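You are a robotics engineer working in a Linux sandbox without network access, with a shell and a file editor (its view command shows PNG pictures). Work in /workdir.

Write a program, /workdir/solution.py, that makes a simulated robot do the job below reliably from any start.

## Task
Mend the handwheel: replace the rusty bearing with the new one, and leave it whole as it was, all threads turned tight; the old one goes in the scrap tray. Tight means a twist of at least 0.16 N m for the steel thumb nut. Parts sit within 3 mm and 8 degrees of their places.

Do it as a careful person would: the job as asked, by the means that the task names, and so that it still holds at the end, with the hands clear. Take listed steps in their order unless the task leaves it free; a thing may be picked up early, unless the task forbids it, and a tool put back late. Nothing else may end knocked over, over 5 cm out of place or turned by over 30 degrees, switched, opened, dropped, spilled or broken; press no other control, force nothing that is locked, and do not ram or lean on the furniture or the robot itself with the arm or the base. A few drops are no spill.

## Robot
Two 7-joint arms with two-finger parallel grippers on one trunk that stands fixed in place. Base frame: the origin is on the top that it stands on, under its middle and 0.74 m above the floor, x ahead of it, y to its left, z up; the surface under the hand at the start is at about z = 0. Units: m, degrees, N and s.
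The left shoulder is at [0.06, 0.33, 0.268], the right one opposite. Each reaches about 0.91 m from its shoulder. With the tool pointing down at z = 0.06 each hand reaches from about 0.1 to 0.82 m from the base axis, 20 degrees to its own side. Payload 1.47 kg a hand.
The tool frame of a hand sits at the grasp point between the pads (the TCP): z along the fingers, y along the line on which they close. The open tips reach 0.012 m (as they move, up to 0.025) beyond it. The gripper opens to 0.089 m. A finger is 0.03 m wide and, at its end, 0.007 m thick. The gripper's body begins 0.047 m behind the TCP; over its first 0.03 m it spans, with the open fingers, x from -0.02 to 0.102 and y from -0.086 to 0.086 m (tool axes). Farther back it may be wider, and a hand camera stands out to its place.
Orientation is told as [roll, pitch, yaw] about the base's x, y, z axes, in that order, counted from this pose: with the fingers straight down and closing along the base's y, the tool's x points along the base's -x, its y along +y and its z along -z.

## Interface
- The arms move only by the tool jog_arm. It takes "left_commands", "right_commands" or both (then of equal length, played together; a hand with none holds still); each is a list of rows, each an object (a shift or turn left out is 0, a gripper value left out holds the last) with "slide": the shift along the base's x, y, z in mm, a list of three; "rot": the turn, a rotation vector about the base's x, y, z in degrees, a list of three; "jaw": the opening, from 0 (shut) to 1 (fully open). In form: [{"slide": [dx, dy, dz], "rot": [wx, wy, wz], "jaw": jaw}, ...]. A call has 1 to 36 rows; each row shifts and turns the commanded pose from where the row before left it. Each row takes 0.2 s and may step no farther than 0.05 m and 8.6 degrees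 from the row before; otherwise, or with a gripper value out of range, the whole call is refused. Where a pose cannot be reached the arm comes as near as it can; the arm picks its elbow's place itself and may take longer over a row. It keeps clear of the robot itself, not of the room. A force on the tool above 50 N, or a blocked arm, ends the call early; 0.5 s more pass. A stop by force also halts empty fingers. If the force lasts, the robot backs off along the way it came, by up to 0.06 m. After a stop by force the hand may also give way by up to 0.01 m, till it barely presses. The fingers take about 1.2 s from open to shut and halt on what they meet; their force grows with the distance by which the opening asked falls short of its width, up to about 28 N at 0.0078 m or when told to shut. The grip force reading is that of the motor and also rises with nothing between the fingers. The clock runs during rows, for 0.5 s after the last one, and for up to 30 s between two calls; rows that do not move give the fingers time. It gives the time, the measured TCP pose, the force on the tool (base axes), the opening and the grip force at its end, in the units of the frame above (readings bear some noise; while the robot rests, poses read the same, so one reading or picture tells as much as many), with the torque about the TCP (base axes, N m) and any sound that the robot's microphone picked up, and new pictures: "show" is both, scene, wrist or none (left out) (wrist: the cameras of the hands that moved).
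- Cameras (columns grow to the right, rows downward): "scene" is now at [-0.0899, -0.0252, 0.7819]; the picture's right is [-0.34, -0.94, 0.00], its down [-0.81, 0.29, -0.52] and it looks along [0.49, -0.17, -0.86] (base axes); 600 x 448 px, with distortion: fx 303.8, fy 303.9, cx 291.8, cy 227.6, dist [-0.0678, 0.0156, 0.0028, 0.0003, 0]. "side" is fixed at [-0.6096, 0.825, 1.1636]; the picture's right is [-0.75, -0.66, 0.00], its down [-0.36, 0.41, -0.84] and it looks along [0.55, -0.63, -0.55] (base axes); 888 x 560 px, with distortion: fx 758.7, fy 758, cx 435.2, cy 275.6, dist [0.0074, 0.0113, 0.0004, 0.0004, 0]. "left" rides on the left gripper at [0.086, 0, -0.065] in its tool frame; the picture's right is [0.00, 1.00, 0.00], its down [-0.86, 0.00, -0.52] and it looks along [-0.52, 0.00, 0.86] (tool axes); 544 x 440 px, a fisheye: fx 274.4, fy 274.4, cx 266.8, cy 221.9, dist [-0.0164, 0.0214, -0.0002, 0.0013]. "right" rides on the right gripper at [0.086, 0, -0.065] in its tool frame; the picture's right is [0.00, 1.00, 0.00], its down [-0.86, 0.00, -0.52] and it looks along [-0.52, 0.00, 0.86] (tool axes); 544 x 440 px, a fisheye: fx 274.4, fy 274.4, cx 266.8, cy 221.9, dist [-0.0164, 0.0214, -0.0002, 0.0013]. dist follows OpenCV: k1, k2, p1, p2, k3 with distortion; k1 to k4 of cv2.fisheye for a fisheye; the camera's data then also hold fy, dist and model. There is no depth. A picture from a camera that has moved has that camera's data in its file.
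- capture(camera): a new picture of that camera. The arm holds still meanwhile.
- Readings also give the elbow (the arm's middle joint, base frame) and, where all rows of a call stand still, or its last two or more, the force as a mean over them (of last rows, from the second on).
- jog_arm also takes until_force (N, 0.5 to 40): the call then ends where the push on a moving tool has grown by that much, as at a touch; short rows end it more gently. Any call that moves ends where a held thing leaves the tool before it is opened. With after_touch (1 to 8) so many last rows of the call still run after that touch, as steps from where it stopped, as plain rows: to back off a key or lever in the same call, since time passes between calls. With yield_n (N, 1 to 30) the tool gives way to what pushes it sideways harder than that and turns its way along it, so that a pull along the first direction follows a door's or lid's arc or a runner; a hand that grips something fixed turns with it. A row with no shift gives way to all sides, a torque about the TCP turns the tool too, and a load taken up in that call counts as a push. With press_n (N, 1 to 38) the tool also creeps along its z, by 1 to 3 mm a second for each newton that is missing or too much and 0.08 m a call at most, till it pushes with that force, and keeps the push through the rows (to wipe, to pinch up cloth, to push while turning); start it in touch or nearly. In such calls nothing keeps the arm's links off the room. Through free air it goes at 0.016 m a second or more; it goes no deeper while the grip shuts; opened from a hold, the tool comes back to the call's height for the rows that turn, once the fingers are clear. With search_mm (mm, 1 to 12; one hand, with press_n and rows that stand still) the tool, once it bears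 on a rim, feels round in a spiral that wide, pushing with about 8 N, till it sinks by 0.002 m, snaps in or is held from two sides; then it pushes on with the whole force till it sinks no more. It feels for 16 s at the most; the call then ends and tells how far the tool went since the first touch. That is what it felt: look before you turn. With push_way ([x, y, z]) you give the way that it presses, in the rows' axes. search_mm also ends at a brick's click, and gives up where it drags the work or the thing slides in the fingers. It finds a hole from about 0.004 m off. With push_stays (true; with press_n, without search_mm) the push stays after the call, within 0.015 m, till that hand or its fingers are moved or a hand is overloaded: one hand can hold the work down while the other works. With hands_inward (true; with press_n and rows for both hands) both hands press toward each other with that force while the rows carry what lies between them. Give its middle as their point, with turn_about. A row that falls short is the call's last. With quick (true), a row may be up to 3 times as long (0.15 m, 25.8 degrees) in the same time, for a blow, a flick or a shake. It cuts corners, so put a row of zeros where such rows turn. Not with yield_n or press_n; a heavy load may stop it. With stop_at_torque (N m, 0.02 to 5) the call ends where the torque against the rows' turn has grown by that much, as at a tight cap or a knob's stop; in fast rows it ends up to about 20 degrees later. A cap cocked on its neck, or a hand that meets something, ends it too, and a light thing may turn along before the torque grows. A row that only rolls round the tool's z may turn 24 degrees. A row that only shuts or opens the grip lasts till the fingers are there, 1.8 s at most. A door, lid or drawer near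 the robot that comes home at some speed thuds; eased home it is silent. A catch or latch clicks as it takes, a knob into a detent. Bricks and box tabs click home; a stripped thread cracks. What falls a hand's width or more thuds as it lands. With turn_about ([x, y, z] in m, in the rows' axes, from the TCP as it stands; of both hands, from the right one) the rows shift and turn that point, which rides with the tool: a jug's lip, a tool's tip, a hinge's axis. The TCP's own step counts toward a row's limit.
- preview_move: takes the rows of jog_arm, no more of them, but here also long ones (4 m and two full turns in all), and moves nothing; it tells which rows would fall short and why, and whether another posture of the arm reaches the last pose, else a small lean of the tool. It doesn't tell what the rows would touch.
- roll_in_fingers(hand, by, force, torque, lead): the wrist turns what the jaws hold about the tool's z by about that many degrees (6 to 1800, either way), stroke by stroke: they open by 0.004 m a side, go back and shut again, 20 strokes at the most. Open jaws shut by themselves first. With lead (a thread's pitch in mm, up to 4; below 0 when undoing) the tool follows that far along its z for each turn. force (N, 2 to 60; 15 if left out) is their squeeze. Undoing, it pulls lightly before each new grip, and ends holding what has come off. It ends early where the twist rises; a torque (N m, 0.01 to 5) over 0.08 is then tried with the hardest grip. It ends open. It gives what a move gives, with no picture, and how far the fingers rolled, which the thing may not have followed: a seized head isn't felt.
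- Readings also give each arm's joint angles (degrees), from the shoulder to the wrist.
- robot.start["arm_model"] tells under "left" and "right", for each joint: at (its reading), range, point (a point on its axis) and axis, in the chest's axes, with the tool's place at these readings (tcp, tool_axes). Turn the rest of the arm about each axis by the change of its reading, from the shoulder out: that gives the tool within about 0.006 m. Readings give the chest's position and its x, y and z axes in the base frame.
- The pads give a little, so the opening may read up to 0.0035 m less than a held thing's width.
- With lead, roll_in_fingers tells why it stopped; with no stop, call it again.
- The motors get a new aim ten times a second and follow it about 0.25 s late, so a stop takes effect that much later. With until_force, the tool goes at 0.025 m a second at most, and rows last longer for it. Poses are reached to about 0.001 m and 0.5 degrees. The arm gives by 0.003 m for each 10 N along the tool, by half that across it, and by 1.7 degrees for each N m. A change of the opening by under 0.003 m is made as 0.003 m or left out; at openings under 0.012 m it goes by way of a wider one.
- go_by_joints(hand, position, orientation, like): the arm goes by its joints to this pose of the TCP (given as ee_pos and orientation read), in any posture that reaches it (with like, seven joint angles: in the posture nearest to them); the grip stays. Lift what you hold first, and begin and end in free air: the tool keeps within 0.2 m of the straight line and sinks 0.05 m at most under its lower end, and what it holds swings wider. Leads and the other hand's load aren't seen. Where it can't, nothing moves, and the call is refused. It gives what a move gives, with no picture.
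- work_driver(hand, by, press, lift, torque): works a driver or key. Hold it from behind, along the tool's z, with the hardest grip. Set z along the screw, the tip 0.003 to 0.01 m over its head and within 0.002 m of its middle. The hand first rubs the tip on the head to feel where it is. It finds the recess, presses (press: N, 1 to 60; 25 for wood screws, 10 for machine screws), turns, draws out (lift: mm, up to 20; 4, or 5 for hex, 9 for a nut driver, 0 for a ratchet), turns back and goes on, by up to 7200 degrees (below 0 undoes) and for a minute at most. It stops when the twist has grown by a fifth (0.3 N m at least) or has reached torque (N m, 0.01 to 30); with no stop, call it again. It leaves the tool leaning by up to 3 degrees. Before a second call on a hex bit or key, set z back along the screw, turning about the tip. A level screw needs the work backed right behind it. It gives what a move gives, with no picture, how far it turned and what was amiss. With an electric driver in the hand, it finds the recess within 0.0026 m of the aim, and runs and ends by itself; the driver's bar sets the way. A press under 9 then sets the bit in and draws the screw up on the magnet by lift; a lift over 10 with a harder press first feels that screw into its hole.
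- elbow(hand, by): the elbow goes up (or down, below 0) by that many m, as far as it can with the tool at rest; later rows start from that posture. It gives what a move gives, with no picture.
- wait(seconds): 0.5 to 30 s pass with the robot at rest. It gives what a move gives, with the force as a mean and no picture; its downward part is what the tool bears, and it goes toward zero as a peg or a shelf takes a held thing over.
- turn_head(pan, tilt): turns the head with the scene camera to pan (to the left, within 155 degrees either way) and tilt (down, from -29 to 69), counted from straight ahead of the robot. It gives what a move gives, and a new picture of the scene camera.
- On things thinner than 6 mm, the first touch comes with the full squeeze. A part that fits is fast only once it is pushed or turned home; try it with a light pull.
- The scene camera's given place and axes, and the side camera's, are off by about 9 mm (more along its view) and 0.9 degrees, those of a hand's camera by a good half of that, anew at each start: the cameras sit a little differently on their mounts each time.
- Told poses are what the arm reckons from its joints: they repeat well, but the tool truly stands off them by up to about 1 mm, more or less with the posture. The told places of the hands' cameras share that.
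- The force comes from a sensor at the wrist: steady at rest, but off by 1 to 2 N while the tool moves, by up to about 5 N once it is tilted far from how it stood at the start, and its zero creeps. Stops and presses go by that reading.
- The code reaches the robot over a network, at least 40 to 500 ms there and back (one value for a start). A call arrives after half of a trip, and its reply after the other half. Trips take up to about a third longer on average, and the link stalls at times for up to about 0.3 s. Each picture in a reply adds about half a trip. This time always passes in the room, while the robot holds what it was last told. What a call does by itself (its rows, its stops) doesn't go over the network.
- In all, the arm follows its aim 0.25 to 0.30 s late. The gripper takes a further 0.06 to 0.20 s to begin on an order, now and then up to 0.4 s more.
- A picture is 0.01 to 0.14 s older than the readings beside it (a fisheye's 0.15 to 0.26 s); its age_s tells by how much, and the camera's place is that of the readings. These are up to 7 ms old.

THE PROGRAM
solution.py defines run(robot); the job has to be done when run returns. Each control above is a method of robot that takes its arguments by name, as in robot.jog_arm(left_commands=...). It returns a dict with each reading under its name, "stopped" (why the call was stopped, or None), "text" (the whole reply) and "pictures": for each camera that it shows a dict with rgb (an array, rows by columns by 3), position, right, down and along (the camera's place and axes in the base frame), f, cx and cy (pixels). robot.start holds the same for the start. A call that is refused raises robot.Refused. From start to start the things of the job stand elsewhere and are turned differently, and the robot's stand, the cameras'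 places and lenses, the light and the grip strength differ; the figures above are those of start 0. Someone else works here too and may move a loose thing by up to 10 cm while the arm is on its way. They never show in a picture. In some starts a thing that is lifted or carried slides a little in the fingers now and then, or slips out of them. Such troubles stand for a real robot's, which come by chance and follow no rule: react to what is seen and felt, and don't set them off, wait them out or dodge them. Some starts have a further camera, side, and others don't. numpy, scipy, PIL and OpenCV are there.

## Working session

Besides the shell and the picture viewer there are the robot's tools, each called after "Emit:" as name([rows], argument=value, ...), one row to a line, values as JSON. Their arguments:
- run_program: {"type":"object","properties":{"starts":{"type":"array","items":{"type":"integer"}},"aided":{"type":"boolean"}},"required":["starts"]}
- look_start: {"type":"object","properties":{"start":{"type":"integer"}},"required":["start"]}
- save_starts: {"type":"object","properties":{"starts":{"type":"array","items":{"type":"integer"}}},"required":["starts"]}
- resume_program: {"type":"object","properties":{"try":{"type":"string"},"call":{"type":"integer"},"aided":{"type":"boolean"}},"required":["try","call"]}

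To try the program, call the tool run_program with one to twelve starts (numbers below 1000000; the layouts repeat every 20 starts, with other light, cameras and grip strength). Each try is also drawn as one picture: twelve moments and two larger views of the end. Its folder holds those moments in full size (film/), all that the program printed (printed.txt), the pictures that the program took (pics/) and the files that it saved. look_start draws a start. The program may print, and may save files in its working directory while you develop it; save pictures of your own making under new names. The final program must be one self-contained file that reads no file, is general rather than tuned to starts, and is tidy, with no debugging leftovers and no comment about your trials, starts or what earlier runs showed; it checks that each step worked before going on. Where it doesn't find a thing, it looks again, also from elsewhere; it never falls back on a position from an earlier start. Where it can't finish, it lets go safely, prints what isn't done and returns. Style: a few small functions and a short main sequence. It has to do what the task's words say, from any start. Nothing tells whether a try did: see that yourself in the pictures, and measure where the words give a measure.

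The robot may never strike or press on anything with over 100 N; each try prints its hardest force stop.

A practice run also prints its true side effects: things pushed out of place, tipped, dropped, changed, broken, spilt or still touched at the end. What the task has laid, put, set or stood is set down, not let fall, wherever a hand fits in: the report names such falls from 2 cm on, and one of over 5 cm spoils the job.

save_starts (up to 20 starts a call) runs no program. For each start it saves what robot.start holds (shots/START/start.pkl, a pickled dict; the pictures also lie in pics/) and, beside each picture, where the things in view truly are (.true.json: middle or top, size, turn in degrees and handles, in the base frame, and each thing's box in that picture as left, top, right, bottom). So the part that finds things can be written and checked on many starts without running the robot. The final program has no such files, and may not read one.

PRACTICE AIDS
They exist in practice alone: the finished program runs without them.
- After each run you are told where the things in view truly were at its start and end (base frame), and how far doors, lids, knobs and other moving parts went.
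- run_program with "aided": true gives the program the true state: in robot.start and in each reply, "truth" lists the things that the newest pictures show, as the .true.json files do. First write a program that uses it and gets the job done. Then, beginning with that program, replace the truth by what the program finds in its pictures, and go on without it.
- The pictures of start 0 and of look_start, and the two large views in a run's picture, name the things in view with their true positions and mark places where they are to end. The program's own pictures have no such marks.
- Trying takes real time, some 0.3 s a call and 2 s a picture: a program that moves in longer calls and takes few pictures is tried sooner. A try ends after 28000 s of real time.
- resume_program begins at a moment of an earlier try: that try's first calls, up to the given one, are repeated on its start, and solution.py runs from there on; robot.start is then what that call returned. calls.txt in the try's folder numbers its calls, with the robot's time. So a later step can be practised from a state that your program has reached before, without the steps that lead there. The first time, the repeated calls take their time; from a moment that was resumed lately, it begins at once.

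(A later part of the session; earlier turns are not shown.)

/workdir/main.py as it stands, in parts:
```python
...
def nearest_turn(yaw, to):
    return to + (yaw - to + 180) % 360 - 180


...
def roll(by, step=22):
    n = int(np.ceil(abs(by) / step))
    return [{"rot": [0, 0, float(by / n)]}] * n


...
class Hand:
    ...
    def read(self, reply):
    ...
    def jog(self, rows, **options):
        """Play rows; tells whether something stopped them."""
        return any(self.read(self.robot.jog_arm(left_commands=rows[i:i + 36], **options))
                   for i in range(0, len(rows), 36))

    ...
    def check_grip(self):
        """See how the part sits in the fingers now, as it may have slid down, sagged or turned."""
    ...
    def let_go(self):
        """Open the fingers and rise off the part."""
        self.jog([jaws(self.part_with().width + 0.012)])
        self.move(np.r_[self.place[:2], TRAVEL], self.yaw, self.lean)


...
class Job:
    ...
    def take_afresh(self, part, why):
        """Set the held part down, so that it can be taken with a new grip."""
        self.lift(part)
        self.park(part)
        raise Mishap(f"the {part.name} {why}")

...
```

```bash
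cd /workdir && sed -n 760,1175p main.py
```

```text
    def pinch(self, part, way, cornered):
        """Move a part between the fingers, and tip it off its edge if there is room; tells whether they had it."""
        hand, gap = self.hand, part.width + 0.016
        start = np.r_[part.top[:2], 0] + (0.008 * way if cornered else 0.4 * part.radius * UP)
        yaws = azimuth(way) + np.array([0, 15, 165, 180, 195, 345]) if cornered else None
        grips = (Grip(part, tip_reach(gap) * UP, lean, gap) for lean in (0, -20, 30))
        if not any(self.touch_down(grip, start, yaws, 0.03 * cornered) for grip in grips):
            return False
        hand.jog([rise(0.002), jaws(0)])
        held = part.height / 2 < hand.gap < part.width + 0.0015
        if held and cornered:
            hand.feel(hand.place + 0.045 * way + 0.003 * UP, 8)
        elif held:
            by_faces = hand.gap < part.height + 0.003
            hand.move(hand.place + 0.025 * way + 0.03 * UP, hand.yaw, *((0, 40) if by_faces else (40, 0)))
            hand.feel(hand.place - 0.04 * UP, 3, 0.002)
        hand.jog([rise(0.003), jaws(hand.gap + 0.014)] + [rise(0.01)] * 4)
        hand.move(np.r_[hand.place[:2], TRAVEL], hand.yaw, hand.lean)
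        return held

    def drag(self, part, way):
        """Draw a part a short way under the tips of the shut fingers, or under their low corner."""
        hand, start = self.hand, np.r_[part.top[:2], 0] - 0.3 * part.radius * way
        for ignore, lean in product((0, 0.03), (0, 30, 45)):
            grip = Grip(part, np.array([-0.015 if lean else 0, 0, tip_reach(0)]), lean, 0)
            if self.touch_down(grip, start, ignore=ignore):
                hand.jog([{"slide": (1.5 * way).tolist()}] * 30, press_n=4, push_way=[0, 0, -1])
                return hand.move(np.r_[hand.place[:2], TRAVEL], hand.yaw, lean)
        raise Trouble(f"the {part.name} lies out of the fingers' reach")

    def sight(self, thing):
        """See a loose thing from where the hand is; gives the view if it still was about where it had been."""
        view, was = self.hand.look(), thing.top
        match, top, turn = view.locate(thing, was, thing.turn)
        if match > (0.45 if apart(top, was) < 0.002 else 0.7 if thing.round else 0.55):
            thing.top, thing.turn, self.vacant = top, turn, []
            return view
        self.search(thing, views=[view])
        self.vacant.append(was)

    def see_on_spindle(self, wheel):
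        """Look for the wheel along the spindle and note how it sits; tells whether it is there."""
        self.hand.travel(self.axis, outward(self.axis) - 90, 0, OVERHEAD)
        view = self.hand.look()
        tops = self.axis + np.arange(wheel.seat, STUD_TOP + wheel.height, 0.002)[:, None] * UP
        top = max(tops, key=lambda top: view.match(wheel, top))
        top, _, turn = view.fit(wheel, top, heading(wheel.first_turn), (0, 0, 0.005, 0, 45), n=31)
        if view.match(wheel, top) < 0.6:
            return False
        wheel.top = self.axis + (wheel.seat if top[2] < wheel.seat + 0.004 else top[2]) * UP
        wheel.turn = wheel.first_turn + turn
        return True

    def feel_on_spindle(self, part):
        """Feel for a round part from above with narrow fingers and note how it sits; tells whether it is there."""
        hand, grip, seat = self.hand, Grip.planned(part, part.lean), self.axis + part.seat * UP
        yaw = self.plan(grip, seat, on_spindle=True)[1]
        place = grip.hand_for(seat, yaw)
        place[2] = part.seat - (hand_points(0.022) @ attitude(yaw, grip.lean).T)[:, 2].min()
        hand.travel(place, yaw, grip.lean)
        hand.jog([jaws(0.022)])
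        there = hand.feel(place - 0.004 * UP, 3)
        if there:
            part.top = seat + (hand.place[2] - place[2]) * (hand.place[2] > place[2] + 0.002) * UP
        hand.move(np.r_[place[:2], TRAVEL], yaw, grip.lean)
        return there

    def survey(self):
        """Find the handwheel, calibrate the camera on it and map the bench."""
        hand, wheel, pictures = self.hand, self.wheel, []
        hand.jog([jaws(0.089)])
        self.search(wheel, wheel.seat)
        for z, swing in chain(product([OVERHEAD], (-120, -40, 40, 120)), product([0.2], (110, 0, -110))):
            hand.move(np.r_[wheel.top[:2], z], outward(wheel.top) + swing, 0)
            pictures.append(hand.look().picture)
        for _ in range(2):
            hand.mount, self.axis, misfit = calibrate([View(p, hand.mount) for p in pictures], wheel, self.nut)
            for part in self.things[:6]:
                part.top, part.mounted = self.axis + part.seat * UP, True
        views = [View(picture, hand.mount) for picture in pictures]
        match, _, wheel.turn = views[-2].locate(wheel, wheel.top, wheel.turn)
        if misfit > 1.5 or match < 0.55:
            raise Trouble("the views of the handwheel do not agree")
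        wheel.first_turn = wheel.turn
        self.search(self.tray, views=views[:4])
        self.search(self.new, views=views[:4])
        hand.fixed = fixed_heights(views, self.axis, (self.tray, self.new))
        self.open = (room(hand.fixed, GRID) > 0.5 * (apart(GRID, self.axis) - 0.3)) & (GRID[..., 0] > -0.04)
        grip = Grip.planned(self.rusty, self.rusty.lean)
        top, yaw = self.plan(grip, self.tray.top + 0.02 * UP)
        hand.travel(grip.hand_for(top, yaw), yaw, grip.lean)
        self.search(self.tray, views=[hand.look()])

    def heights(self, but, on_spindle):
        """Heights of what is in the way of the hand."""
        tray, discs = self.tray, [] if on_spindle else [(self.axis, 0.032, 0.05), (self.axis, 0.009, STUD_TOP)]
        for part in self.things[:-1]:
            if part is not but and not (on_spindle and part.mounted):
                discs.append((part.top, part.radius, part.top[2] + (0.008 if part is self.wheel else 0)))
        if self.wheel is not but:
            crank = self.wheel.top + heading(self.wheel.turn) @ [0.0622, 0, 0.052]
            discs.append((crank, 0.01, crank[2]))
        walls = box(tray.top, tray.turn, [0.056, 0.046]) & ~box(tray.top, tray.turn, [0.049, 0.039])
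        layers = [self.hand.fixed, tray.height * walls] + [z * disc(middle, radius) for middle, radius, z in discs]
        return np.max(layers, axis=0)

    def plan(self, grip, tops, yaws=None, on_spindle=False, leans=(), ignore=0):
        """Of these places for a part's top, the one and the yaw with most room that the arm reaches easily.

        The hand needs room at the further leans too; things lower than the height to ignore do not count.
        """
        self.hand.unwind()
        part, tops, leans = grip.part, np.reshape(tops, (-1, 3)), (grip.lean, *leans)
        hull = [(hand_points(grip.gap) - grip.point) @ attitude(0, lean).T for lean in leans]
        if len(tops) > 1:
            hull += [ring(part.radius * share, -part.height, n=20)[:, :3] for share in (0.1, 0.4, 0.7, 1)]
        if yaws is None:
            options = [(top, outward(top) + swing) for top in tops for swing in SWINGS]
        else:
            options = [(top, nearest_turn(yaw, outward(top))) for top in tops for yaw in yaws]
        tops, yaws = (np.array(column) for column in zip(*options))
        places, heights = grip.hand_for(tops, yaws), self.heights(part, on_spindle)
        free = room(heights * (heights > ignore), tops[:, None] + np.vstack(hull) @ heading(-yaws)).min(axis=1)
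        cost = np.max([strain(places, yaws, lean) for lean in leans], axis=0) + 0.04 * apart(tops, self.axis)
        cost -= np.interp(free, [0, 0.03, 0.06], [0, 0.03, 0.036])
        for place, yaw in self.hand.shunned:
            cost += 0.03 * (apart(places, place) < 0.04) * (abs(yaws - yaw) < 35)
        for i in np.argsort(cost + (free <= CELL))[:len(SWINGS)]:
            if free[i] > CELL and all(self.hand.route(places[i], yaws[i], lean) for lean in leans):
                return tops[i], yaws[i]
        raise NoRoom(f"the hand finds no room for the {part.name}")

    def clear_of_stud(self, part):
        return self.axis + (STUD_TOP + 0.012 + part.height) * UP

    def hover(self, grip, part):
        """Come over a loose part and see it from close by, following it if it has been moved."""
        hand, part.upturned = self.hand, False
        for _ in range(10):
            yaws = outward(self.axis) + SWINGS + part.turn - part.first_turn if part is self.dial else None
            yaw = self.plan(grip, part.top, yaws if part.round else [part.turn])[1]
            hand.travel(grip.hand_for(part.top, yaw), yaw, grip.lean)
            if self.sight(part):
                hand.move(grip.hand_for(part.top + 0.04 * UP, yaw), yaw, grip.lean)
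                view = self.sight(part)
                if view and part.underside:
                    part.upturned, part.top = view.side_up(part)
                if view:
                    return yaw if part.round else nearest_turn(part.turn, yaw)
        raise Trouble(f"the {part.name} is not where it seems to be")

    def reach(self, part, lean=0.0, yaws=None):
        """Bring the open fingers round a part."""
        hand, grip = self.hand, Grip.planned(part, lean)
        hand.jog([jaws(part.width + 0.016)])
        if part.mounted:
            yaw = self.plan(grip, part.top, yaws if part.round else [part.turn], on_spindle=True)[1]
            hand.travel(grip.hand_for(part.top, yaw), yaw, lean)
        else:
            yaw = self.hover(grip, part)
        above = self.clear_of_stud(part) if part.mounted else part.top + 0.012 * UP
        hand.move(grip.hand_for(above + part.depth * UP, yaw), yaw, lean)
        place = grip.hand_for(part.top, yaw)
        hand.feel(place + 0.006 * UP, 5, 0.005) or hand.feel(place, 4)
        if hand.place[2] > place[2] + 0.003:
            hand.shun(place, yaw)

    def lift(self, part):
        """Lift the held part, feeling its way if it is on the spindle."""
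        hand = self.hand
        if part.mounted:
            clear = self.clear_of_stud(part)
            if all(hand.feel(hand.place + clear - hand.held_top(), 12, 0.005) for _ in range(5)):
                raise Trouble(f"the {part.name} sticks on the spindle")
            part.mounted = False
        hand.move(np.r_[hand.place[:2], TRAVEL], hand.yaw, hand.lean)

    def pick(self, part):
        """Take a part; one that lies too tight for the right lean is moved to a free spot first."""
        if part is self.nut and part.mounted:
            return self.unscrew(part)
        if apart(part.top, RIGHT_SHOULDER) < 0.22:
            with suppress(self.hand.robot.Refused):
                raise_right_arm(self.hand.robot, float(np.clip(azimuth(part.top - RIGHT_SHOULDER), -30, 60)))
        for lean in dict.fromkeys([part.lean, 0, -20, 30, 45] if part.round else [0]):
            try:
                self.reach(part, lean)
            except NoRoom:
                continue
            self.hand.hold(part)
            if lean != part.lean or part.upturned:
                self.take_afresh(part, "lay upside down" if part.upturned else "had to be moved first")
            if part.keyed and part.first_turn is None:
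                self.hand.check_grip()
                part.first_turn = self.hand.yaw + self.hand.grip.twist
            return self.lift(part)
        raise NoRoom(f"the hand finds no room round the {part.name}")

    def lower_onto(self, top, yaw):
        """Lower the held part till it rests; tells whether it did so with its top at this place."""
        hand = self.hand
        hand.move(hand.grip.hand_for(top + 0.03 * UP, yaw), yaw, hand.grip.lean)
        touched = hand.feel(hand.grip.hand_for(top - 0.005 * UP, yaw), 3, 0.002)
        if hand.held_top()[2] > top[2] + 0.003:
            hand.check_grip()
        return touched and hand.held_top()[2] < top[2] + 0.005

    def park(self, part):
        """Set the held part down on a free bit of the table, the right way up."""
        hand = self.hand
        region = disc(self.axis, 0.32) & (GRID[..., 0] > 0.1) & ~disc(RIGHT_SHOULDER, 0.24) & ~disc(self.tray.top, 0.07)
        spots = GRID[::8, ::8][region[::8, ::8]] + part.height * UP
        for _ in range(3):
            top, yaw = self.plan(hand.grip, spots, leans=ROCK if part.upturned else ())
            hand.travel(hand.grip.hand_for(top, yaw), yaw, hand.grip.lean)
            hand.check_grip()
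            if self.lower_onto(top, yaw):
                hand.let_go()
                part.top[2] = part.height
                return part.upturned and self.turn_over(part, yaw)
            hand.fixed[disc(top, part.radius + 0.02)] += 0.03
        raise Trouble(f"the {part.name} finds no rest on the table")

    def turn_over(self, part, yaw):
        """Give the part under the hand two quarter turns, standing it on its edge in between."""
        hand, foot, part.upturned = self.hand, np.r_[part.top[:2], 0], False
        for height, aside in (part.height / 2, 0.005), (part.radius, -0.008):
            part.top = foot + height * UP
            grip = Grip(part, np.array([aside, 0, tip_reach(part.width) - 0.003]), ROCK[0], 0)
            hand.move(grip.hand_for(part.top + 0.04 * UP, yaw), yaw, grip.lean)
            hand.feel(grip.hand_for(part.top, yaw), 4)
            hand.hold(part)
            grip.lean = ROCK[1]
            hand.travel(grip.hand_for(foot, yaw), yaw, grip.lean)
            hand.move(grip.hand_for(foot + 0.045 * UP, yaw), yaw, grip.lean)
            hand.feel(grip.hand_for(foot, yaw), 3, 0.002)
            hand.jog([jaws(hand.part_with().width + 0.016)])
            hand.move(hand.place + 0.04 * UP, yaw, grip.lean)
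        hand.move(foot + 0.1 * UP, yaw, 0)

    def scrap(self, part):
        """Set the held part down in the tray."""
        hand, tray = self.hand, self.tray
        for _ in range(3):
            top, yaw = self.plan(hand.grip, np.r_[tray.top[:2], TRAY_FLOOR + part.height])
            hand.travel(hand.grip.hand_for(top, yaw), yaw, hand.grip.lean)
            if hand.check_grip().match(tray, tray.top) > 0.2 and self.lower_onto(top, yaw):
                hand.let_go()
                return self.check_scrapped(part)
            self.search(tray)
        raise Trouble(f"the {part.name} does not go into the tray")

    def check_scrapped(self, part):
        views = [self.hand.look()]
        self.search(self.tray, views=views)
        self.search(part, TRAY_FLOOR + part.height, views)
        if not self.in_tray(part):
            raise Mishap(f"the {part.name} lies outside the tray")

    def in_tray(self, part):
        return np.all(abs((part.top - self.tray.top) @ heading(self.tray.turn))[:2] < [0.04, 0.03])

    def thread_over(self, part, top, yaw, force):
        """Slide the held part down the spindle till its top is at this place; tells whether it got there."""
        hand = self.hand
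        hand.travel(hand.grip.hand_for(top, yaw), yaw, hand.grip.lean)
        for drop in 0, 0.006:
            hand.check_grip()
            if part.keyed:
                yaw = nearest_turn(part.first_turn - hand.grip.twist, yaw)
            hand.move(hand.grip.hand_for(self.clear_of_stud(part) - drop * UP, yaw), yaw, hand.grip.lean)
        part.mounted = True
        for search in {}, {"search_mm": 4}, {}, {"search_mm": 4}, {}:
            hand.feel(hand.place + top - 0.005 * UP - hand.held_top(), force)
            if hand.held_top()[2] < top[2] + 0.004:
                return True
            hand.jog([{}] * 3, press_n=8, push_way=[0, 0, -1], **search)
        return False

    def take_afresh(self, part, why):
        """Set the held part down, so that it can be taken with a new grip."""
        self.lift(part)
        self.park(part)
        raise Mishap(f"the {part.name} {why}")

    def mount(self, part):
        """Put the held part on its seat."""
        hand, top = self.hand, self.axis + part.seat * UP
        keyed = [part.first_turn - hand.grip.twist] if part.keyed else None
        if not self.thread_over(part, top, self.plan(hand.grip, top, keyed, on_spindle=True)[1], 7):
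            self.take_afresh(part, "did not go onto its seat")
        hand.let_go()
        part.top = top

    def nut_is_threaded(self):
        """Try the held nut with a light pull."""
        hand, before = self.hand, self.hand.place[2]
        hand.jog([rise(0.003), {}])
        if hand.place[2] > before + 0.001:
            return False
        hand.jog([rise(-0.003)])
        return True

    def unscrew(self, nut):
        hand, lead = self.hand, LEAD * STROKE / 360
        self.reach(nut, yaws=[outward(self.axis) - STROKE / 2])
        for _ in range(20):
            nut.top = hand.place + hand.axes @ Grip.planned(nut).point
            hand.hold(nut)
            hand.jog([rise(lead)] + roll(STROKE))
            if not self.nut_is_threaded():
                return self.lift(nut)
            hand.grip = None
            hand.jog([jaws(nut.width + 0.012)] + roll(-STROKE))
        raise Trouble("the nut does not come off")

    def start_nut(self, nut):
        """Put the held nut on the stud and turn it till its thread has caught."""
        top, lead = self.axis + (STUD_TOP - 0.003 + nut.height) * UP, LEAD * STROKE / 360
        if self.thread_over(nut, top, outward(self.axis) + STROKE / 2, 3):
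            self.hand.jog([rise(-0.0015)] + roll(-STROKE, 15) + [rise(0.0015 - lead)], stop_at_torque=0.1)
            if self.nut_is_threaded():
                return
        self.take_afresh(nut, "did not catch the thread")

    def tighten(self, nut):
        """Run the nut down, then turn it on in small steps till the wrist feels it tight."""
        hand, middle, seated = self.hand, outward(self.axis), False
        top, hand.grip = np.r_[self.axis[:2], hand.held_top()[2]], None
        hand.jog([jaws(nut.width + 0.012)])
        hand.move(Grip.planned(nut).hand_for(top, 0), hand.yaw, 0)
        for _ in range(20):
            hand.jog([jaws(nut.width + 0.012)] + roll(middle + (60 if seated else STROKE / 2) - hand.yaw) + [{}])
            slack = hand.torque
            hand.jog([jaws(0)])
            if not seated:
                seated = hand.jog([rise(-LEAD * STROKE / 360)] + roll(-STROKE, 15), stop_at_torque=0.08)
                continue
            for _ in range(25):
                hand.jog(roll(-4) + [{}])
                if hand.torque - slack > TIGHT:
                    return hand.jog([jaws(nut.width + 0.012)])
            seated = False
        raise Trouble("the nut does not get tight")

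    def carry(self, part, deliver):
        """Take a part and deliver it; if it gets away, find it and take it again."""
        hand, misses, cornered = self.hand, 0, False
        for attempt in range(15):
            try:
                if cornered:
                    self.free(part)
                if attempt and not hand.grip:
                    self.recover(part)
                if not hand.grip:
                    self.pick(part)
                return deliver(part)
            except (Mishap, NoRoom) as trouble:
                misses = misses + 1 if isinstance(trouble, Missed) else 0
                loose = not part.mounted and not hand.grip
                cornered = loose and (isinstance(trouble, NoRoom) or misses > 1)
                if isinstance(trouble, NoRoom) and not cornered:
                    raise
                print(f"Trying again: {trouble}.")
        raise Trouble(f"the {part.name} keeps getting away")

    def recover(self, part):
        """Find a part that has got away: it is on the spindle, on the wheel's spokes or on the table."""
        self.hand.jog([jaws(part.width + 0.016)])
        on_spindle, off = self.feel_on_spindle if part.round else self.see_on_spindle, apart(part.top, self.axis)
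        part.mounted = off < 0.03 and on_spindle(part)
        if not part.mounted and not (self.wheel.mounted and off < 0.13 and self.take_off_spokes(part)):
            self.search(part)

    def inspect(self):
        """Check that the nut is right down and the wheel turned as it was."""
        for part, on_spindle in (self.nut, self.feel_on_spindle), (self.wheel, self.see_on_spindle):
            if not on_spindle(part) or part.top[2] > part.seat:
                raise Trouble(f"the {part.name} is not on its seat")
        if abs(self.wheel.turn - self.wheel.first_turn) > 8:
            raise Trouble("the wheel is not turned as it was")

    def finish(self):
        """Leave whatever is held in a safe place and take the hand away."""
        hand = self.hand
        with suppress(Trouble):
            if hand.grip and not hand.grip.part.mounted:
                self.park(hand.grip.part)
        if hand.grip:
            hand.feel(np.r_[hand.place[:2], 0], 3)
        hand.grip = None
        hand.jog([jaws(hand.gap + 0.012)])
        hand.move(np.r_[hand.place[:2], OVERHEAD], hand.yaw, hand.lean)


def run(robot):
    job = Job(robot)
    stack = [job.washer, job.wheel, job.dial, job.collar]
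    steps = [("raise the right arm", raise_right_arm, robot), ("survey the bench", job.survey),
             *((f"take off the {part.name}", job.carry, part, job.park) for part in [job.nut, *stack]),
             ("scrap the rusty bearing", job.carry, job.rusty, job.scrap),
             *((f"put on the {part.name}", job.carry, part, job.mount) for part in [job.new, *stack[::-1]]),
             ("start the nut", job.carry, job.nut, job.start_nut), ("tighten the nut", job.tighten, job.nut),
             ("inspect the handwheel", job.inspect)]
    try:
        while steps:
            _, action, *arguments = steps[0]
            action(*arguments)
            steps.pop(0)
    except Exception as trouble:
        print(f"Stopped: {trouble}. Not done: {', '.join(step[0] for step in steps)}.")
    try:
        job.finish()
    except (Trouble, robot.Refused) as trouble:
        print(f"The hand could not be taken clear: {trouble}.")
```

```bash
cd /workdir && cp main.py main_v046.py && cat > p47.py <<'EOF'
s = open('main.py').read()
def rep(a, b):
    global s
    assert s.count(a) == 1, (s.count(a), a)
    s = s.replace(a, b)
rep('''            self.take_afresh(part, "did not go onto its seat")
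        hand.let_go()
''', '''            self.take_afresh(part, "did not go onto its seat")
        if part is self.dial:
            hand.check_grip()
            off = nearest_turn(part.first_turn - hand.grip.twist - hand.yaw, 0)
            if abs(off) > 2:
                hand.jog(roll(off) + [{}])
        hand.let_go()
''')
open('main.py', 'w').write(s)
EOF
python p47.py && cp main.py solution.py && python -c "import solution" && grep -n "truth" solution.py; awk 'length > 120' solution.py | wc -l
```

```text
0
```

Emit:
run_program(starts=[120,121,122,123,124,125,126,127,128,129,130,131], aided=false)

```text
start 120: the program ran to its end; ended at 757 s after 386 calls; force stops 0; side effects: none; picture: runs/047_start120/film.png
truly, at the start (base frame, m): new bearing middle [0.209, -0.346, 0.007], turned 44.0 degrees; graduated dial middle [0.282, -0.13, 0.086], turned -90.0 degrees; red handwheel middle [0.282, -0.13, 0.13], turned -90.0 degrees; brass washer middle [0.282, -0.13, 0.125], turned -90.0 degrees; steel thumb nut middle [0.282, -0.13, 0.136], turned -90.0 degrees; rusty bearing middle [0.282, -0.13, 0.057], turned -90.0 degrees; scrap tray top [0.452, -0.32, 0.004], turned 90.0 degrees; handwheel leaflet middle [0.617, -0.058, 0.133], turned -91.0 degrees; scrap tray middle [0.452, -0.32, 0.012], turned -90.0 degrees
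truly, at the end (base frame, m): new bearing middle [0.282, -0.13, 0.057], turned 12.0 degrees; graduated dial middle [0.282, -0.13, 0.086], turned -89.0 degrees; red handwheel middle [0.282, -0.13, 0.13], turned -90.0 degrees; brass washer middle [0.283, -0.13, 0.125], turned -88.0 degrees; steel thumb nut middle [0.282, -0.13, 0.136], turned -52.0 degrees; rusty bearing middle [0.451, -0.32, 0.011], turned 50.0 degrees; scrap tray top [0.452, -0.32, 0.004], turned 90.0 degrees; scrap tray middle [0.452, -0.32, 0.012], turned -90.0 degrees; handwheel leaflet middle [0.617, -0.058, 0.133], turned -91.0 degrees
Trying again: the new bearing slipped out of the fingers.

start 121: the program ran to its end; ended at 618 s after 372 calls; force stops 0; side effects: none; picture: runs/047_start121/film.png
truly, at the start (base frame, m): new bearing middle [0.222, -0.287, 0.007], turned -160.0 degrees; graduated dial middle [0.232, -0.08, 0.086], turned -90.0 degrees; red handwheel middle [0.232, -0.08, 0.13], turned -90.0 degrees; brass washer middle [0.232, -0.08, 0.125], turned -90.0 degrees; steel thumb nut middle [0.232, -0.08, 0.136], turned -90.0 degrees; rusty bearing middle [0.232, -0.08, 0.057], turned -90.0 degrees; scrap tray top [0.402, -0.27, 0.004], turned 90.0 degrees; handwheel leaflet middle [0.583, -0.143, 0.133], turned -93.0 degrees; scrap tray middle [0.402, -0.27, 0.012], turned -90.0 degrees
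truly, at the end (base frame, m): new bearing middle [0.232, -0.08, 0.057], turned -167.0 degrees; graduated dial middle [0.232, -0.08, 0.086], turned -90.0 degrees; red handwheel middle [0.232, -0.08, 0.13], turned -90.0 degrees; brass washer middle [0.233, -0.08, 0.125], turned -88.0 degrees; steel thumb nut middle [0.232, -0.08, 0.136], turned -61.0 degrees; rusty bearing middle [0.403, -0.27, 0.011], turned 67.0 degrees; scrap tray top [0.402, -0.27, 0.004], turned 90.0 degrees; scrap tray middle [0.402, -0.27, 0.012], turned -90.0 degrees; handwheel leaflet middle [0.583, -0.143, 0.133], turned -93.0 degrees

start 122: the program ran to its end; ended at 600 s after 368 calls; force stops 0; side effects: none; picture: runs/047_start122/film.png
truly, at the start (base frame, m): new bearing middle [0.364, -0.016, 0.007], turned 108.0 degrees; graduated dial middle [0.282, 0.07, 0.086], turned -90.0 degrees; red handwheel middle [0.282, 0.07, 0.13], turned -90.0 degrees; brass washer middle [0.282, 0.07, 0.125], turned -90.0 degrees; steel thumb nut middle [0.282, 0.07, 0.136], turned -90.0 degrees; rusty bearing middle [0.282, 0.07, 0.057], turned -90.0 degrees; scrap tray top [0.452, -0.12, 0.004], turned 90.0 degrees; handwheel leaflet middle [0.548, 0.182, 0.133], turned -89.0 degrees; scrap tray middle [0.452, -0.12, 0.012], turned -90.0 degrees
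truly, at the end (base frame, m): new bearing middle [0.282, 0.07, 0.057], turned -73.0 degrees; graduated dial middle [0.282, 0.07, 0.086], turned -91.0 degrees; red handwheel middle [0.282, 0.07, 0.13], turned -90.0 degrees; brass washer middle [0.283, 0.07, 0.125], turned -89.0 degrees; steel thumb nut middle [0.282, 0.07, 0.136], turned -44.0 degrees; rusty bearing middle [0.451, -0.12, 0.011], turned 60.0 degrees; scrap tray top [0.452, -0.12, 0.004], turned 90.0 degrees; handwheel leaflet middle [0.548, 0.182, 0.133], turned -89.0 degrees; scrap tray middle [0.452, -0.12, 0.012], turned -90.0 degrees

start 123: the program ran to its end; ended at 703 s after 369 calls; force stops 0; side effects: none; picture: runs/047_start123/film.png
truly, at the start (base frame, m): new bearing middle [0.267, 0.02, 0.007], turned -111.0 degrees; graduated dial middle [0.232, 0.12, 0.086], turned -90.0 degrees; red handwheel middle [0.232, 0.12, 0.13], turned -90.0 degrees; brass washer middle [0.232, 0.12, 0.125], turned -90.0 degrees; steel thumb nut middle [0.232, 0.12, 0.136], turned -90.0 degrees; rusty bearing middle [0.232, 0.12, 0.057], turned -90.0 degrees; scrap tray top [0.171, -0.125, 0.004], turned -2.0 degrees; handwheel leaflet middle [0.473, 0.061, 0.133], turned -95.0 degrees; scrap tray middle [0.171, -0.125, 0.012], turned 178.0 degrees; short spacer middle [0.282, 0.495, 0.012], turned -90.0 degrees
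truly, at the end (base frame, m): new bearing middle [0.232, 0.12, 0.057], turned 60.0 degrees; graduated dial middle [0.232, 0.12, 0.086], turned -90.0 degrees; red handwheel middle [0.232, 0.12, 0.13], turned -90.0 degrees; brass washer middle [0.232, 0.119, 0.125], turned -82.0 degrees; steel thumb nut middle [0.232, 0.12, 0.136], turned -41.0 degrees; rusty bearing middle [0.171, -0.127, 0.011], turned -36.0 degrees; scrap tray top [0.171, -0.125, 0.004], turned -2.0 degrees; handwheel leaflet middle [0.473, 0.061, 0.133], turned -95.0 degrees; scrap tray middle [0.171, -0.125, 0.012], turned 178.0 degrees

start 124: the program ran to its end; ended at 717 s after 373 calls; force stops 0; side effects: none; picture: runs/047_start124/film.png
truly, at the start (base frame, m): new bearing middle [0.092, -0.037, 0.007], turned -113.0 degrees; graduated dial middle [0.232, 0.12, 0.086], turned -90.0 degrees; red handwheel middle [0.232, 0.12, 0.13], turned -90.0 degrees; brass washer middle [0.232, 0.12, 0.125], turned -90.0 degrees; steel thumb nut middle [0.232, 0.12, 0.136], turned -90.0 degrees; rusty bearing middle [0.232, 0.12, 0.057], turned -90.0 degrees; scrap tray top [0.257, -0.097, 0.004], turned 34.0 degrees; handwheel leaflet middle [0.482, 0.126, 0.133], turned -85.0 degrees; scrap tray middle [0.257, -0.097, 0.012], turned -146.0 degrees
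truly, at the end (base frame, m): new bearing middle [0.232, 0.12, 0.057], turned -80.0 degrees; graduated dial middle [0.232, 0.12, 0.086], turned -90.0 degrees; red handwheel middle [0.232, 0.12, 0.13], turned -89.0 degrees; brass washer middle [0.232, 0.119, 0.125], turned -89.0 degrees; steel thumb nut middle [0.232, 0.12, 0.136], turned -52.0 degrees; rusty bearing middle [0.257, -0.097, 0.011], turned 33.0 degrees; scrap tray top [0.257, -0.097, 0.004], turned 34.0 degrees; handwheel leaflet middle [0.482, 0.126, 0.133], turned -85.0 degrees; scrap tray middle [0.257, -0.097, 0.012], turned -146.0 degrees

start 125: the program ran to its end; ended at 664 s after 378 calls; force stops 0; side effects: none; picture: runs/047_start125/film.png
truly, at the start (base frame, m): new bearing middle [0.297, -0.096, 0.007], turned 38.0 degrees; graduated dial middle [0.232, -0.03, 0.086], turned -90.0 degrees; red handwheel middle [0.232, -0.03, 0.13], turned -90.0 degrees; brass washer middle [0.232, -0.03, 0.125], turned -90.0 degrees; steel thumb nut middle [0.232, -0.03, 0.136], turned -90.0 degrees; rusty bearing middle [0.232, -0.03, 0.057], turned -90.0 degrees; scrap tray top [0.402, -0.22, 0.004], turned 90.0 degrees; handwheel leaflet middle [0.573, -0.137, 0.133], turned -91.0 degrees; scrap tray middle [0.402, -0.22, 0.012], turned -90.0 degrees
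truly, at the end (base frame, m): new bearing middle [0.232, -0.03, 0.057], turned 60.0 degrees; graduated dial middle [0.232, -0.03, 0.086], turned -90.0 degrees; red handwheel middle [0.232, -0.03, 0.13], turned -91.0 degrees; brass washer middle [0.233, -0.03, 0.125], turned -89.0 degrees; steel thumb nut middle [0.232, -0.03, 0.136], turned -60.0 degrees; rusty bearing middle [0.404, -0.22, 0.011], turned 67.0 degrees; scrap tray top [0.402, -0.22, 0.004], turned 90.0 degrees; scrap tray middle [0.402, -0.22, 0.012], turned -90.0 degrees; handwheel leaflet middle [0.573, -0.137, 0.133], turned -91.0 degrees

start 126: the program ran to its end; ended at 795 s after 407 calls; force stops 0; side effects: none; picture: runs/047_start126/film.png
truly, at the start (base frame, m): new bearing middle [0.238, -0.01, 0.007], turned -114.0 degrees; graduated dial middle [0.282, 0.07, 0.086], turned -90.0 degrees; red handwheel middle [0.282, 0.07, 0.13], turned -90.0 degrees; brass washer middle [0.282, 0.07, 0.125], turned -90.0 degrees; steel thumb nut middle [0.282, 0.07, 0.136], turned -90.0 degrees; rusty bearing middle [0.282, 0.07, 0.057], turned -90.0 degrees; scrap tray top [0.452, -0.12, 0.004], turned 90.0 degrees; handwheel leaflet middle [0.623, 0.062, 0.133], turned -88.0 degrees; scrap tray middle [0.452, -0.12, 0.012], turned -90.0 degrees
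truly, at the end (base frame, m): new bearing middle [0.282, 0.07, 0.057], turned 64.0 degrees; graduated dial middle [0.282, 0.07, 0.086], turned -89.0 degrees; red handwheel middle [0.282, 0.07, 0.13], turned -90.0 degrees; brass washer middle [0.283, 0.07, 0.125], turned -89.0 degrees; steel thumb nut middle [0.282, 0.07, 0.136], turned -43.0 degrees; rusty bearing middle [0.453, -0.12, 0.011], turned 45.0 degrees; scrap tray top [0.452, -0.12, 0.004], turned 90.0 degrees; scrap tray middle [0.452, -0.12, 0.012], turned -90.0 degrees; handwheel leaflet middle [0.623, 0.062, 0.133], turned -88.0 degrees
Trying again: the nut slipped out of the fingers.
Trying again: the dial slipped out of the fingers.

start 127: the program ran to its end; ended at 327 s after 186 calls; force stops 0; side effects: none; picture: runs/047_start127/film.png
truly, at the start (base frame, m): new bearing middle [0.218, -0.161, 0.007], turned -73.0 degrees; black collar middle [0.232, 0.12, 0.07], turned -90.0 degrees; graduated dial middle [0.232, 0.12, 0.086], turned -90.0 degrees; red handwheel middle [0.232, 0.12, 0.13], turned -90.0 degrees; brass washer middle [0.232, 0.12, 0.125], turned -90.0 degrees; steel thumb nut middle [0.232, 0.12, 0.136], turned -90.0 degrees; rusty bearing middle [0.232, 0.12, 0.057], turned -90.0 degrees; scrap tray top [0.402, -0.07, 0.004], turned 90.0 degrees; handwheel leaflet middle [0.524, 0.229, 0.133], turned -102.0 degrees; scrap tray middle [0.402, -0.07, 0.012], turned -90.0 degrees
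truly, at the end (base frame, m): new bearing middle [0.218, -0.161, 0.007], turned -73.0 degrees; black collar middle [0.321, 0.029, 0.006], turned -73.0 degrees; graduated dial middle [0.14, 0.01, 0.01], turned -41.0 degrees; red handwheel middle [0.32, 0.27, 0.034], turned 167.0 degrees; brass washer middle [0.28, -0.03, 0.003], turned -158.0 degrees; steel thumb nut middle [0.2, -0.05, 0.009], turned -177.0 degrees; rusty bearing middle [0.121, -0.089, 0.007], turned -121.0 degrees; scrap tray top [0.402, -0.07, 0.004], turned 90.0 degrees; scrap tray middle [0.402, -0.07, 0.012], turned -90.0 degrees
Stopped: the hand finds no room for the rusty bearing. Not done: scrap the rusty bearing, put on the new bearing, put on the collar, put on the dial, put on the wheel, put on the washer, start the nut, tighten the nut, inspect the handwheel.

start 128: the program ran to its end; ended at 742 s after 370 calls; force stops 0; side effects: none; picture: runs/047_start128/film.png
truly, at the start (base frame, m): new bearing middle [0.357, -0.009, 0.007], turned 178.0 degrees; graduated dial middle [0.282, 0.07, 0.086], turned -90.0 degrees; red handwheel middle [0.282, 0.07, 0.13], turned -90.0 degrees; brass washer middle [0.282, 0.07, 0.125], turned -90.0 degrees; steel thumb nut middle [0.282, 0.07, 0.136], turned -90.0 degrees; rusty bearing middle [0.282, 0.07, 0.057], turned -90.0 degrees; scrap tray top [0.452, -0.12, 0.004], turned 90.0 degrees; handwheel leaflet middle [0.538, 0.188, 0.133], turned -90.0 degrees; scrap tray middle [0.452, -0.12, 0.012], turned -90.0 degrees
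truly, at the end (base frame, m): new bearing middle [0.282, 0.07, 0.057], turned -4.0 degrees; graduated dial middle [0.282, 0.07, 0.086], turned -91.0 degrees; red handwheel middle [0.282, 0.07, 0.13], turned -90.0 degrees; brass washer middle [0.283, 0.07, 0.125], turned -89.0 degrees; steel thumb nut middle [0.282, 0.07, 0.136], turned -47.0 degrees; rusty bearing middle [0.453, -0.12, 0.011], turned 60.0 degrees; scrap tray top [0.452, -0.12, 0.004], turned 90.0 degrees; handwheel leaflet middle [0.538, 0.188, 0.133], turned -90.0 degrees; scrap tray middle [0.452, -0.12, 0.012], turned -90.0 degrees

start 129: the program ran to its end; ended at 692 s after 408 calls; force stops 0; side effects: none; picture: runs/047_start129/film.png
truly, at the start (base frame, m): new bearing middle [0.227, -0.042, 0.007], turned 33.0 degrees; graduated dial middle [0.282, 0.07, 0.086], turned -90.0 degrees; red handwheel middle [0.282, 0.07, 0.13], turned -90.0 degrees; brass washer middle [0.282, 0.07, 0.125], turned -90.0 degrees; steel thumb nut middle [0.282, 0.07, 0.136], turned -90.0 degrees; rusty bearing middle [0.282, 0.07, 0.057], turned -90.0 degrees; scrap tray top [0.353, -0.079, 0.004], turned -118.0 degrees; handwheel leaflet middle [0.567, -0.003, 0.133], turned -87.0 degrees; scrap tray middle [0.353, -0.079, 0.012], turned 62.0 degrees
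truly, at the end (base frame, m): new bearing middle [0.282, 0.07, 0.057], turned -116.0 degrees; graduated dial middle [0.282, 0.07, 0.086], turned -90.0 degrees; red handwheel middle [0.282, 0.07, 0.13], turned -90.0 degrees; brass washer middle [0.283, 0.07, 0.125], turned -50.0 degrees; steel thumb nut middle [0.282, 0.07, 0.136], turned -37.0 degrees; rusty bearing middle [0.353, -0.08, 0.011], turned 40.0 degrees; scrap tray top [0.353, -0.079, 0.004], turned -118.0 degrees; scrap tray middle [0.353, -0.079, 0.012], turned 62.0 degrees; handwheel leaflet middle [0.567, -0.003, 0.133], turned -87.0 degrees
Trying again: the dial slipped out of the fingers.
Trying again: the washer slipped out of the fingers.

start 130: the program ran to its end; ended at 699 s after 389 calls; force stops 0; side effects: none; picture: runs/047_start130/film.png
truly, at the start (base frame, m): new bearing middle [0.372, 0.028, 0.007], turned -74.0 degrees; graduated dial middle [0.282, 0.07, 0.086], turned -90.0 degrees; red handwheel middle [0.282, 0.07, 0.13], turned -90.0 degrees; brass washer middle [0.282, 0.07, 0.125], turned -90.0 degrees; steel thumb nut middle [0.282, 0.07, 0.136], turned -90.0 degrees; rusty bearing middle [0.282, 0.07, 0.057], turned -90.0 degrees; scrap tray top [0.452, -0.12, 0.004], turned 90.0 degrees; handwheel leaflet middle [0.639, 0.143, 0.133], turned -89.0 degrees; scrap tray middle [0.452, -0.12, 0.012], turned -90.0 degrees
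truly, at the end (base frame, m): new bearing middle [0.282, 0.07, 0.057], turned -65.0 degrees; graduated dial middle [0.282, 0.07, 0.086], turned -89.0 degrees; red handwheel middle [0.282, 0.07, 0.13], turned -90.0 degrees; brass washer middle [0.283, 0.07, 0.125], turned -89.0 degrees; steel thumb nut middle [0.282, 0.07, 0.136], turned -40.0 degrees; rusty bearing middle [0.452, -0.119, 0.011], turned 60.0 degrees; scrap tray top [0.452, -0.12, 0.004], turned 90.0 degrees; scrap tray middle [0.452, -0.12, 0.012], turned -90.0 degrees; handwheel leaflet middle [0.639, 0.143, 0.133], turned -89.0 degrees

start 131: the program ran to its end; ended at 703 s after 420 calls; force stops 0; side effects: none; picture: runs/047_start131/film.png
truly, at the start (base frame, m): new bearing middle [0.282, 0.021, 0.007], turned 25.0 degrees; graduated dial middle [0.182, 0.07, 0.086], turned -90.0 degrees; red handwheel middle [0.182, 0.07, 0.13], turned -90.0 degrees; brass washer middle [0.182, 0.07, 0.125], turned -90.0 degrees; steel thumb nut middle [0.182, 0.07, 0.136], turned -90.0 degrees; rusty bearing middle [0.182, 0.07, 0.057], turned -90.0 degrees; scrap tray top [0.251, -0.101, 0.004], turned -76.0 degrees; handwheel leaflet middle [0.471, 0.053, 0.133], turned -76.0 degrees; scrap tray middle [0.251, -0.101, 0.012], turned 104.0 degrees
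truly, at the end (base frame, m): new bearing middle [0.182, 0.07, 0.057], turned 145.0 degrees; graduated dial middle [0.182, 0.07, 0.086], turned -91.0 degrees; red handwheel middle [0.182, 0.07, 0.13], turned -90.0 degrees; brass washer middle [0.182, 0.07, 0.125], turned -104.0 degrees; steel thumb nut middle [0.182, 0.07, 0.136], turned -56.0 degrees; rusty bearing middle [0.251, -0.1, 0.011], turned -80.0 degrees; scrap tray top [0.251, -0.101, 0.004], turned -76.0 degrees; scrap tray middle [0.251, -0.101, 0.012], turned 104.0 degrees; handwheel leaflet middle [0.471, 0.053, 0.133], turned -76.0 degrees
Trying again: the rusty bearing slipped out of the fingers.
```

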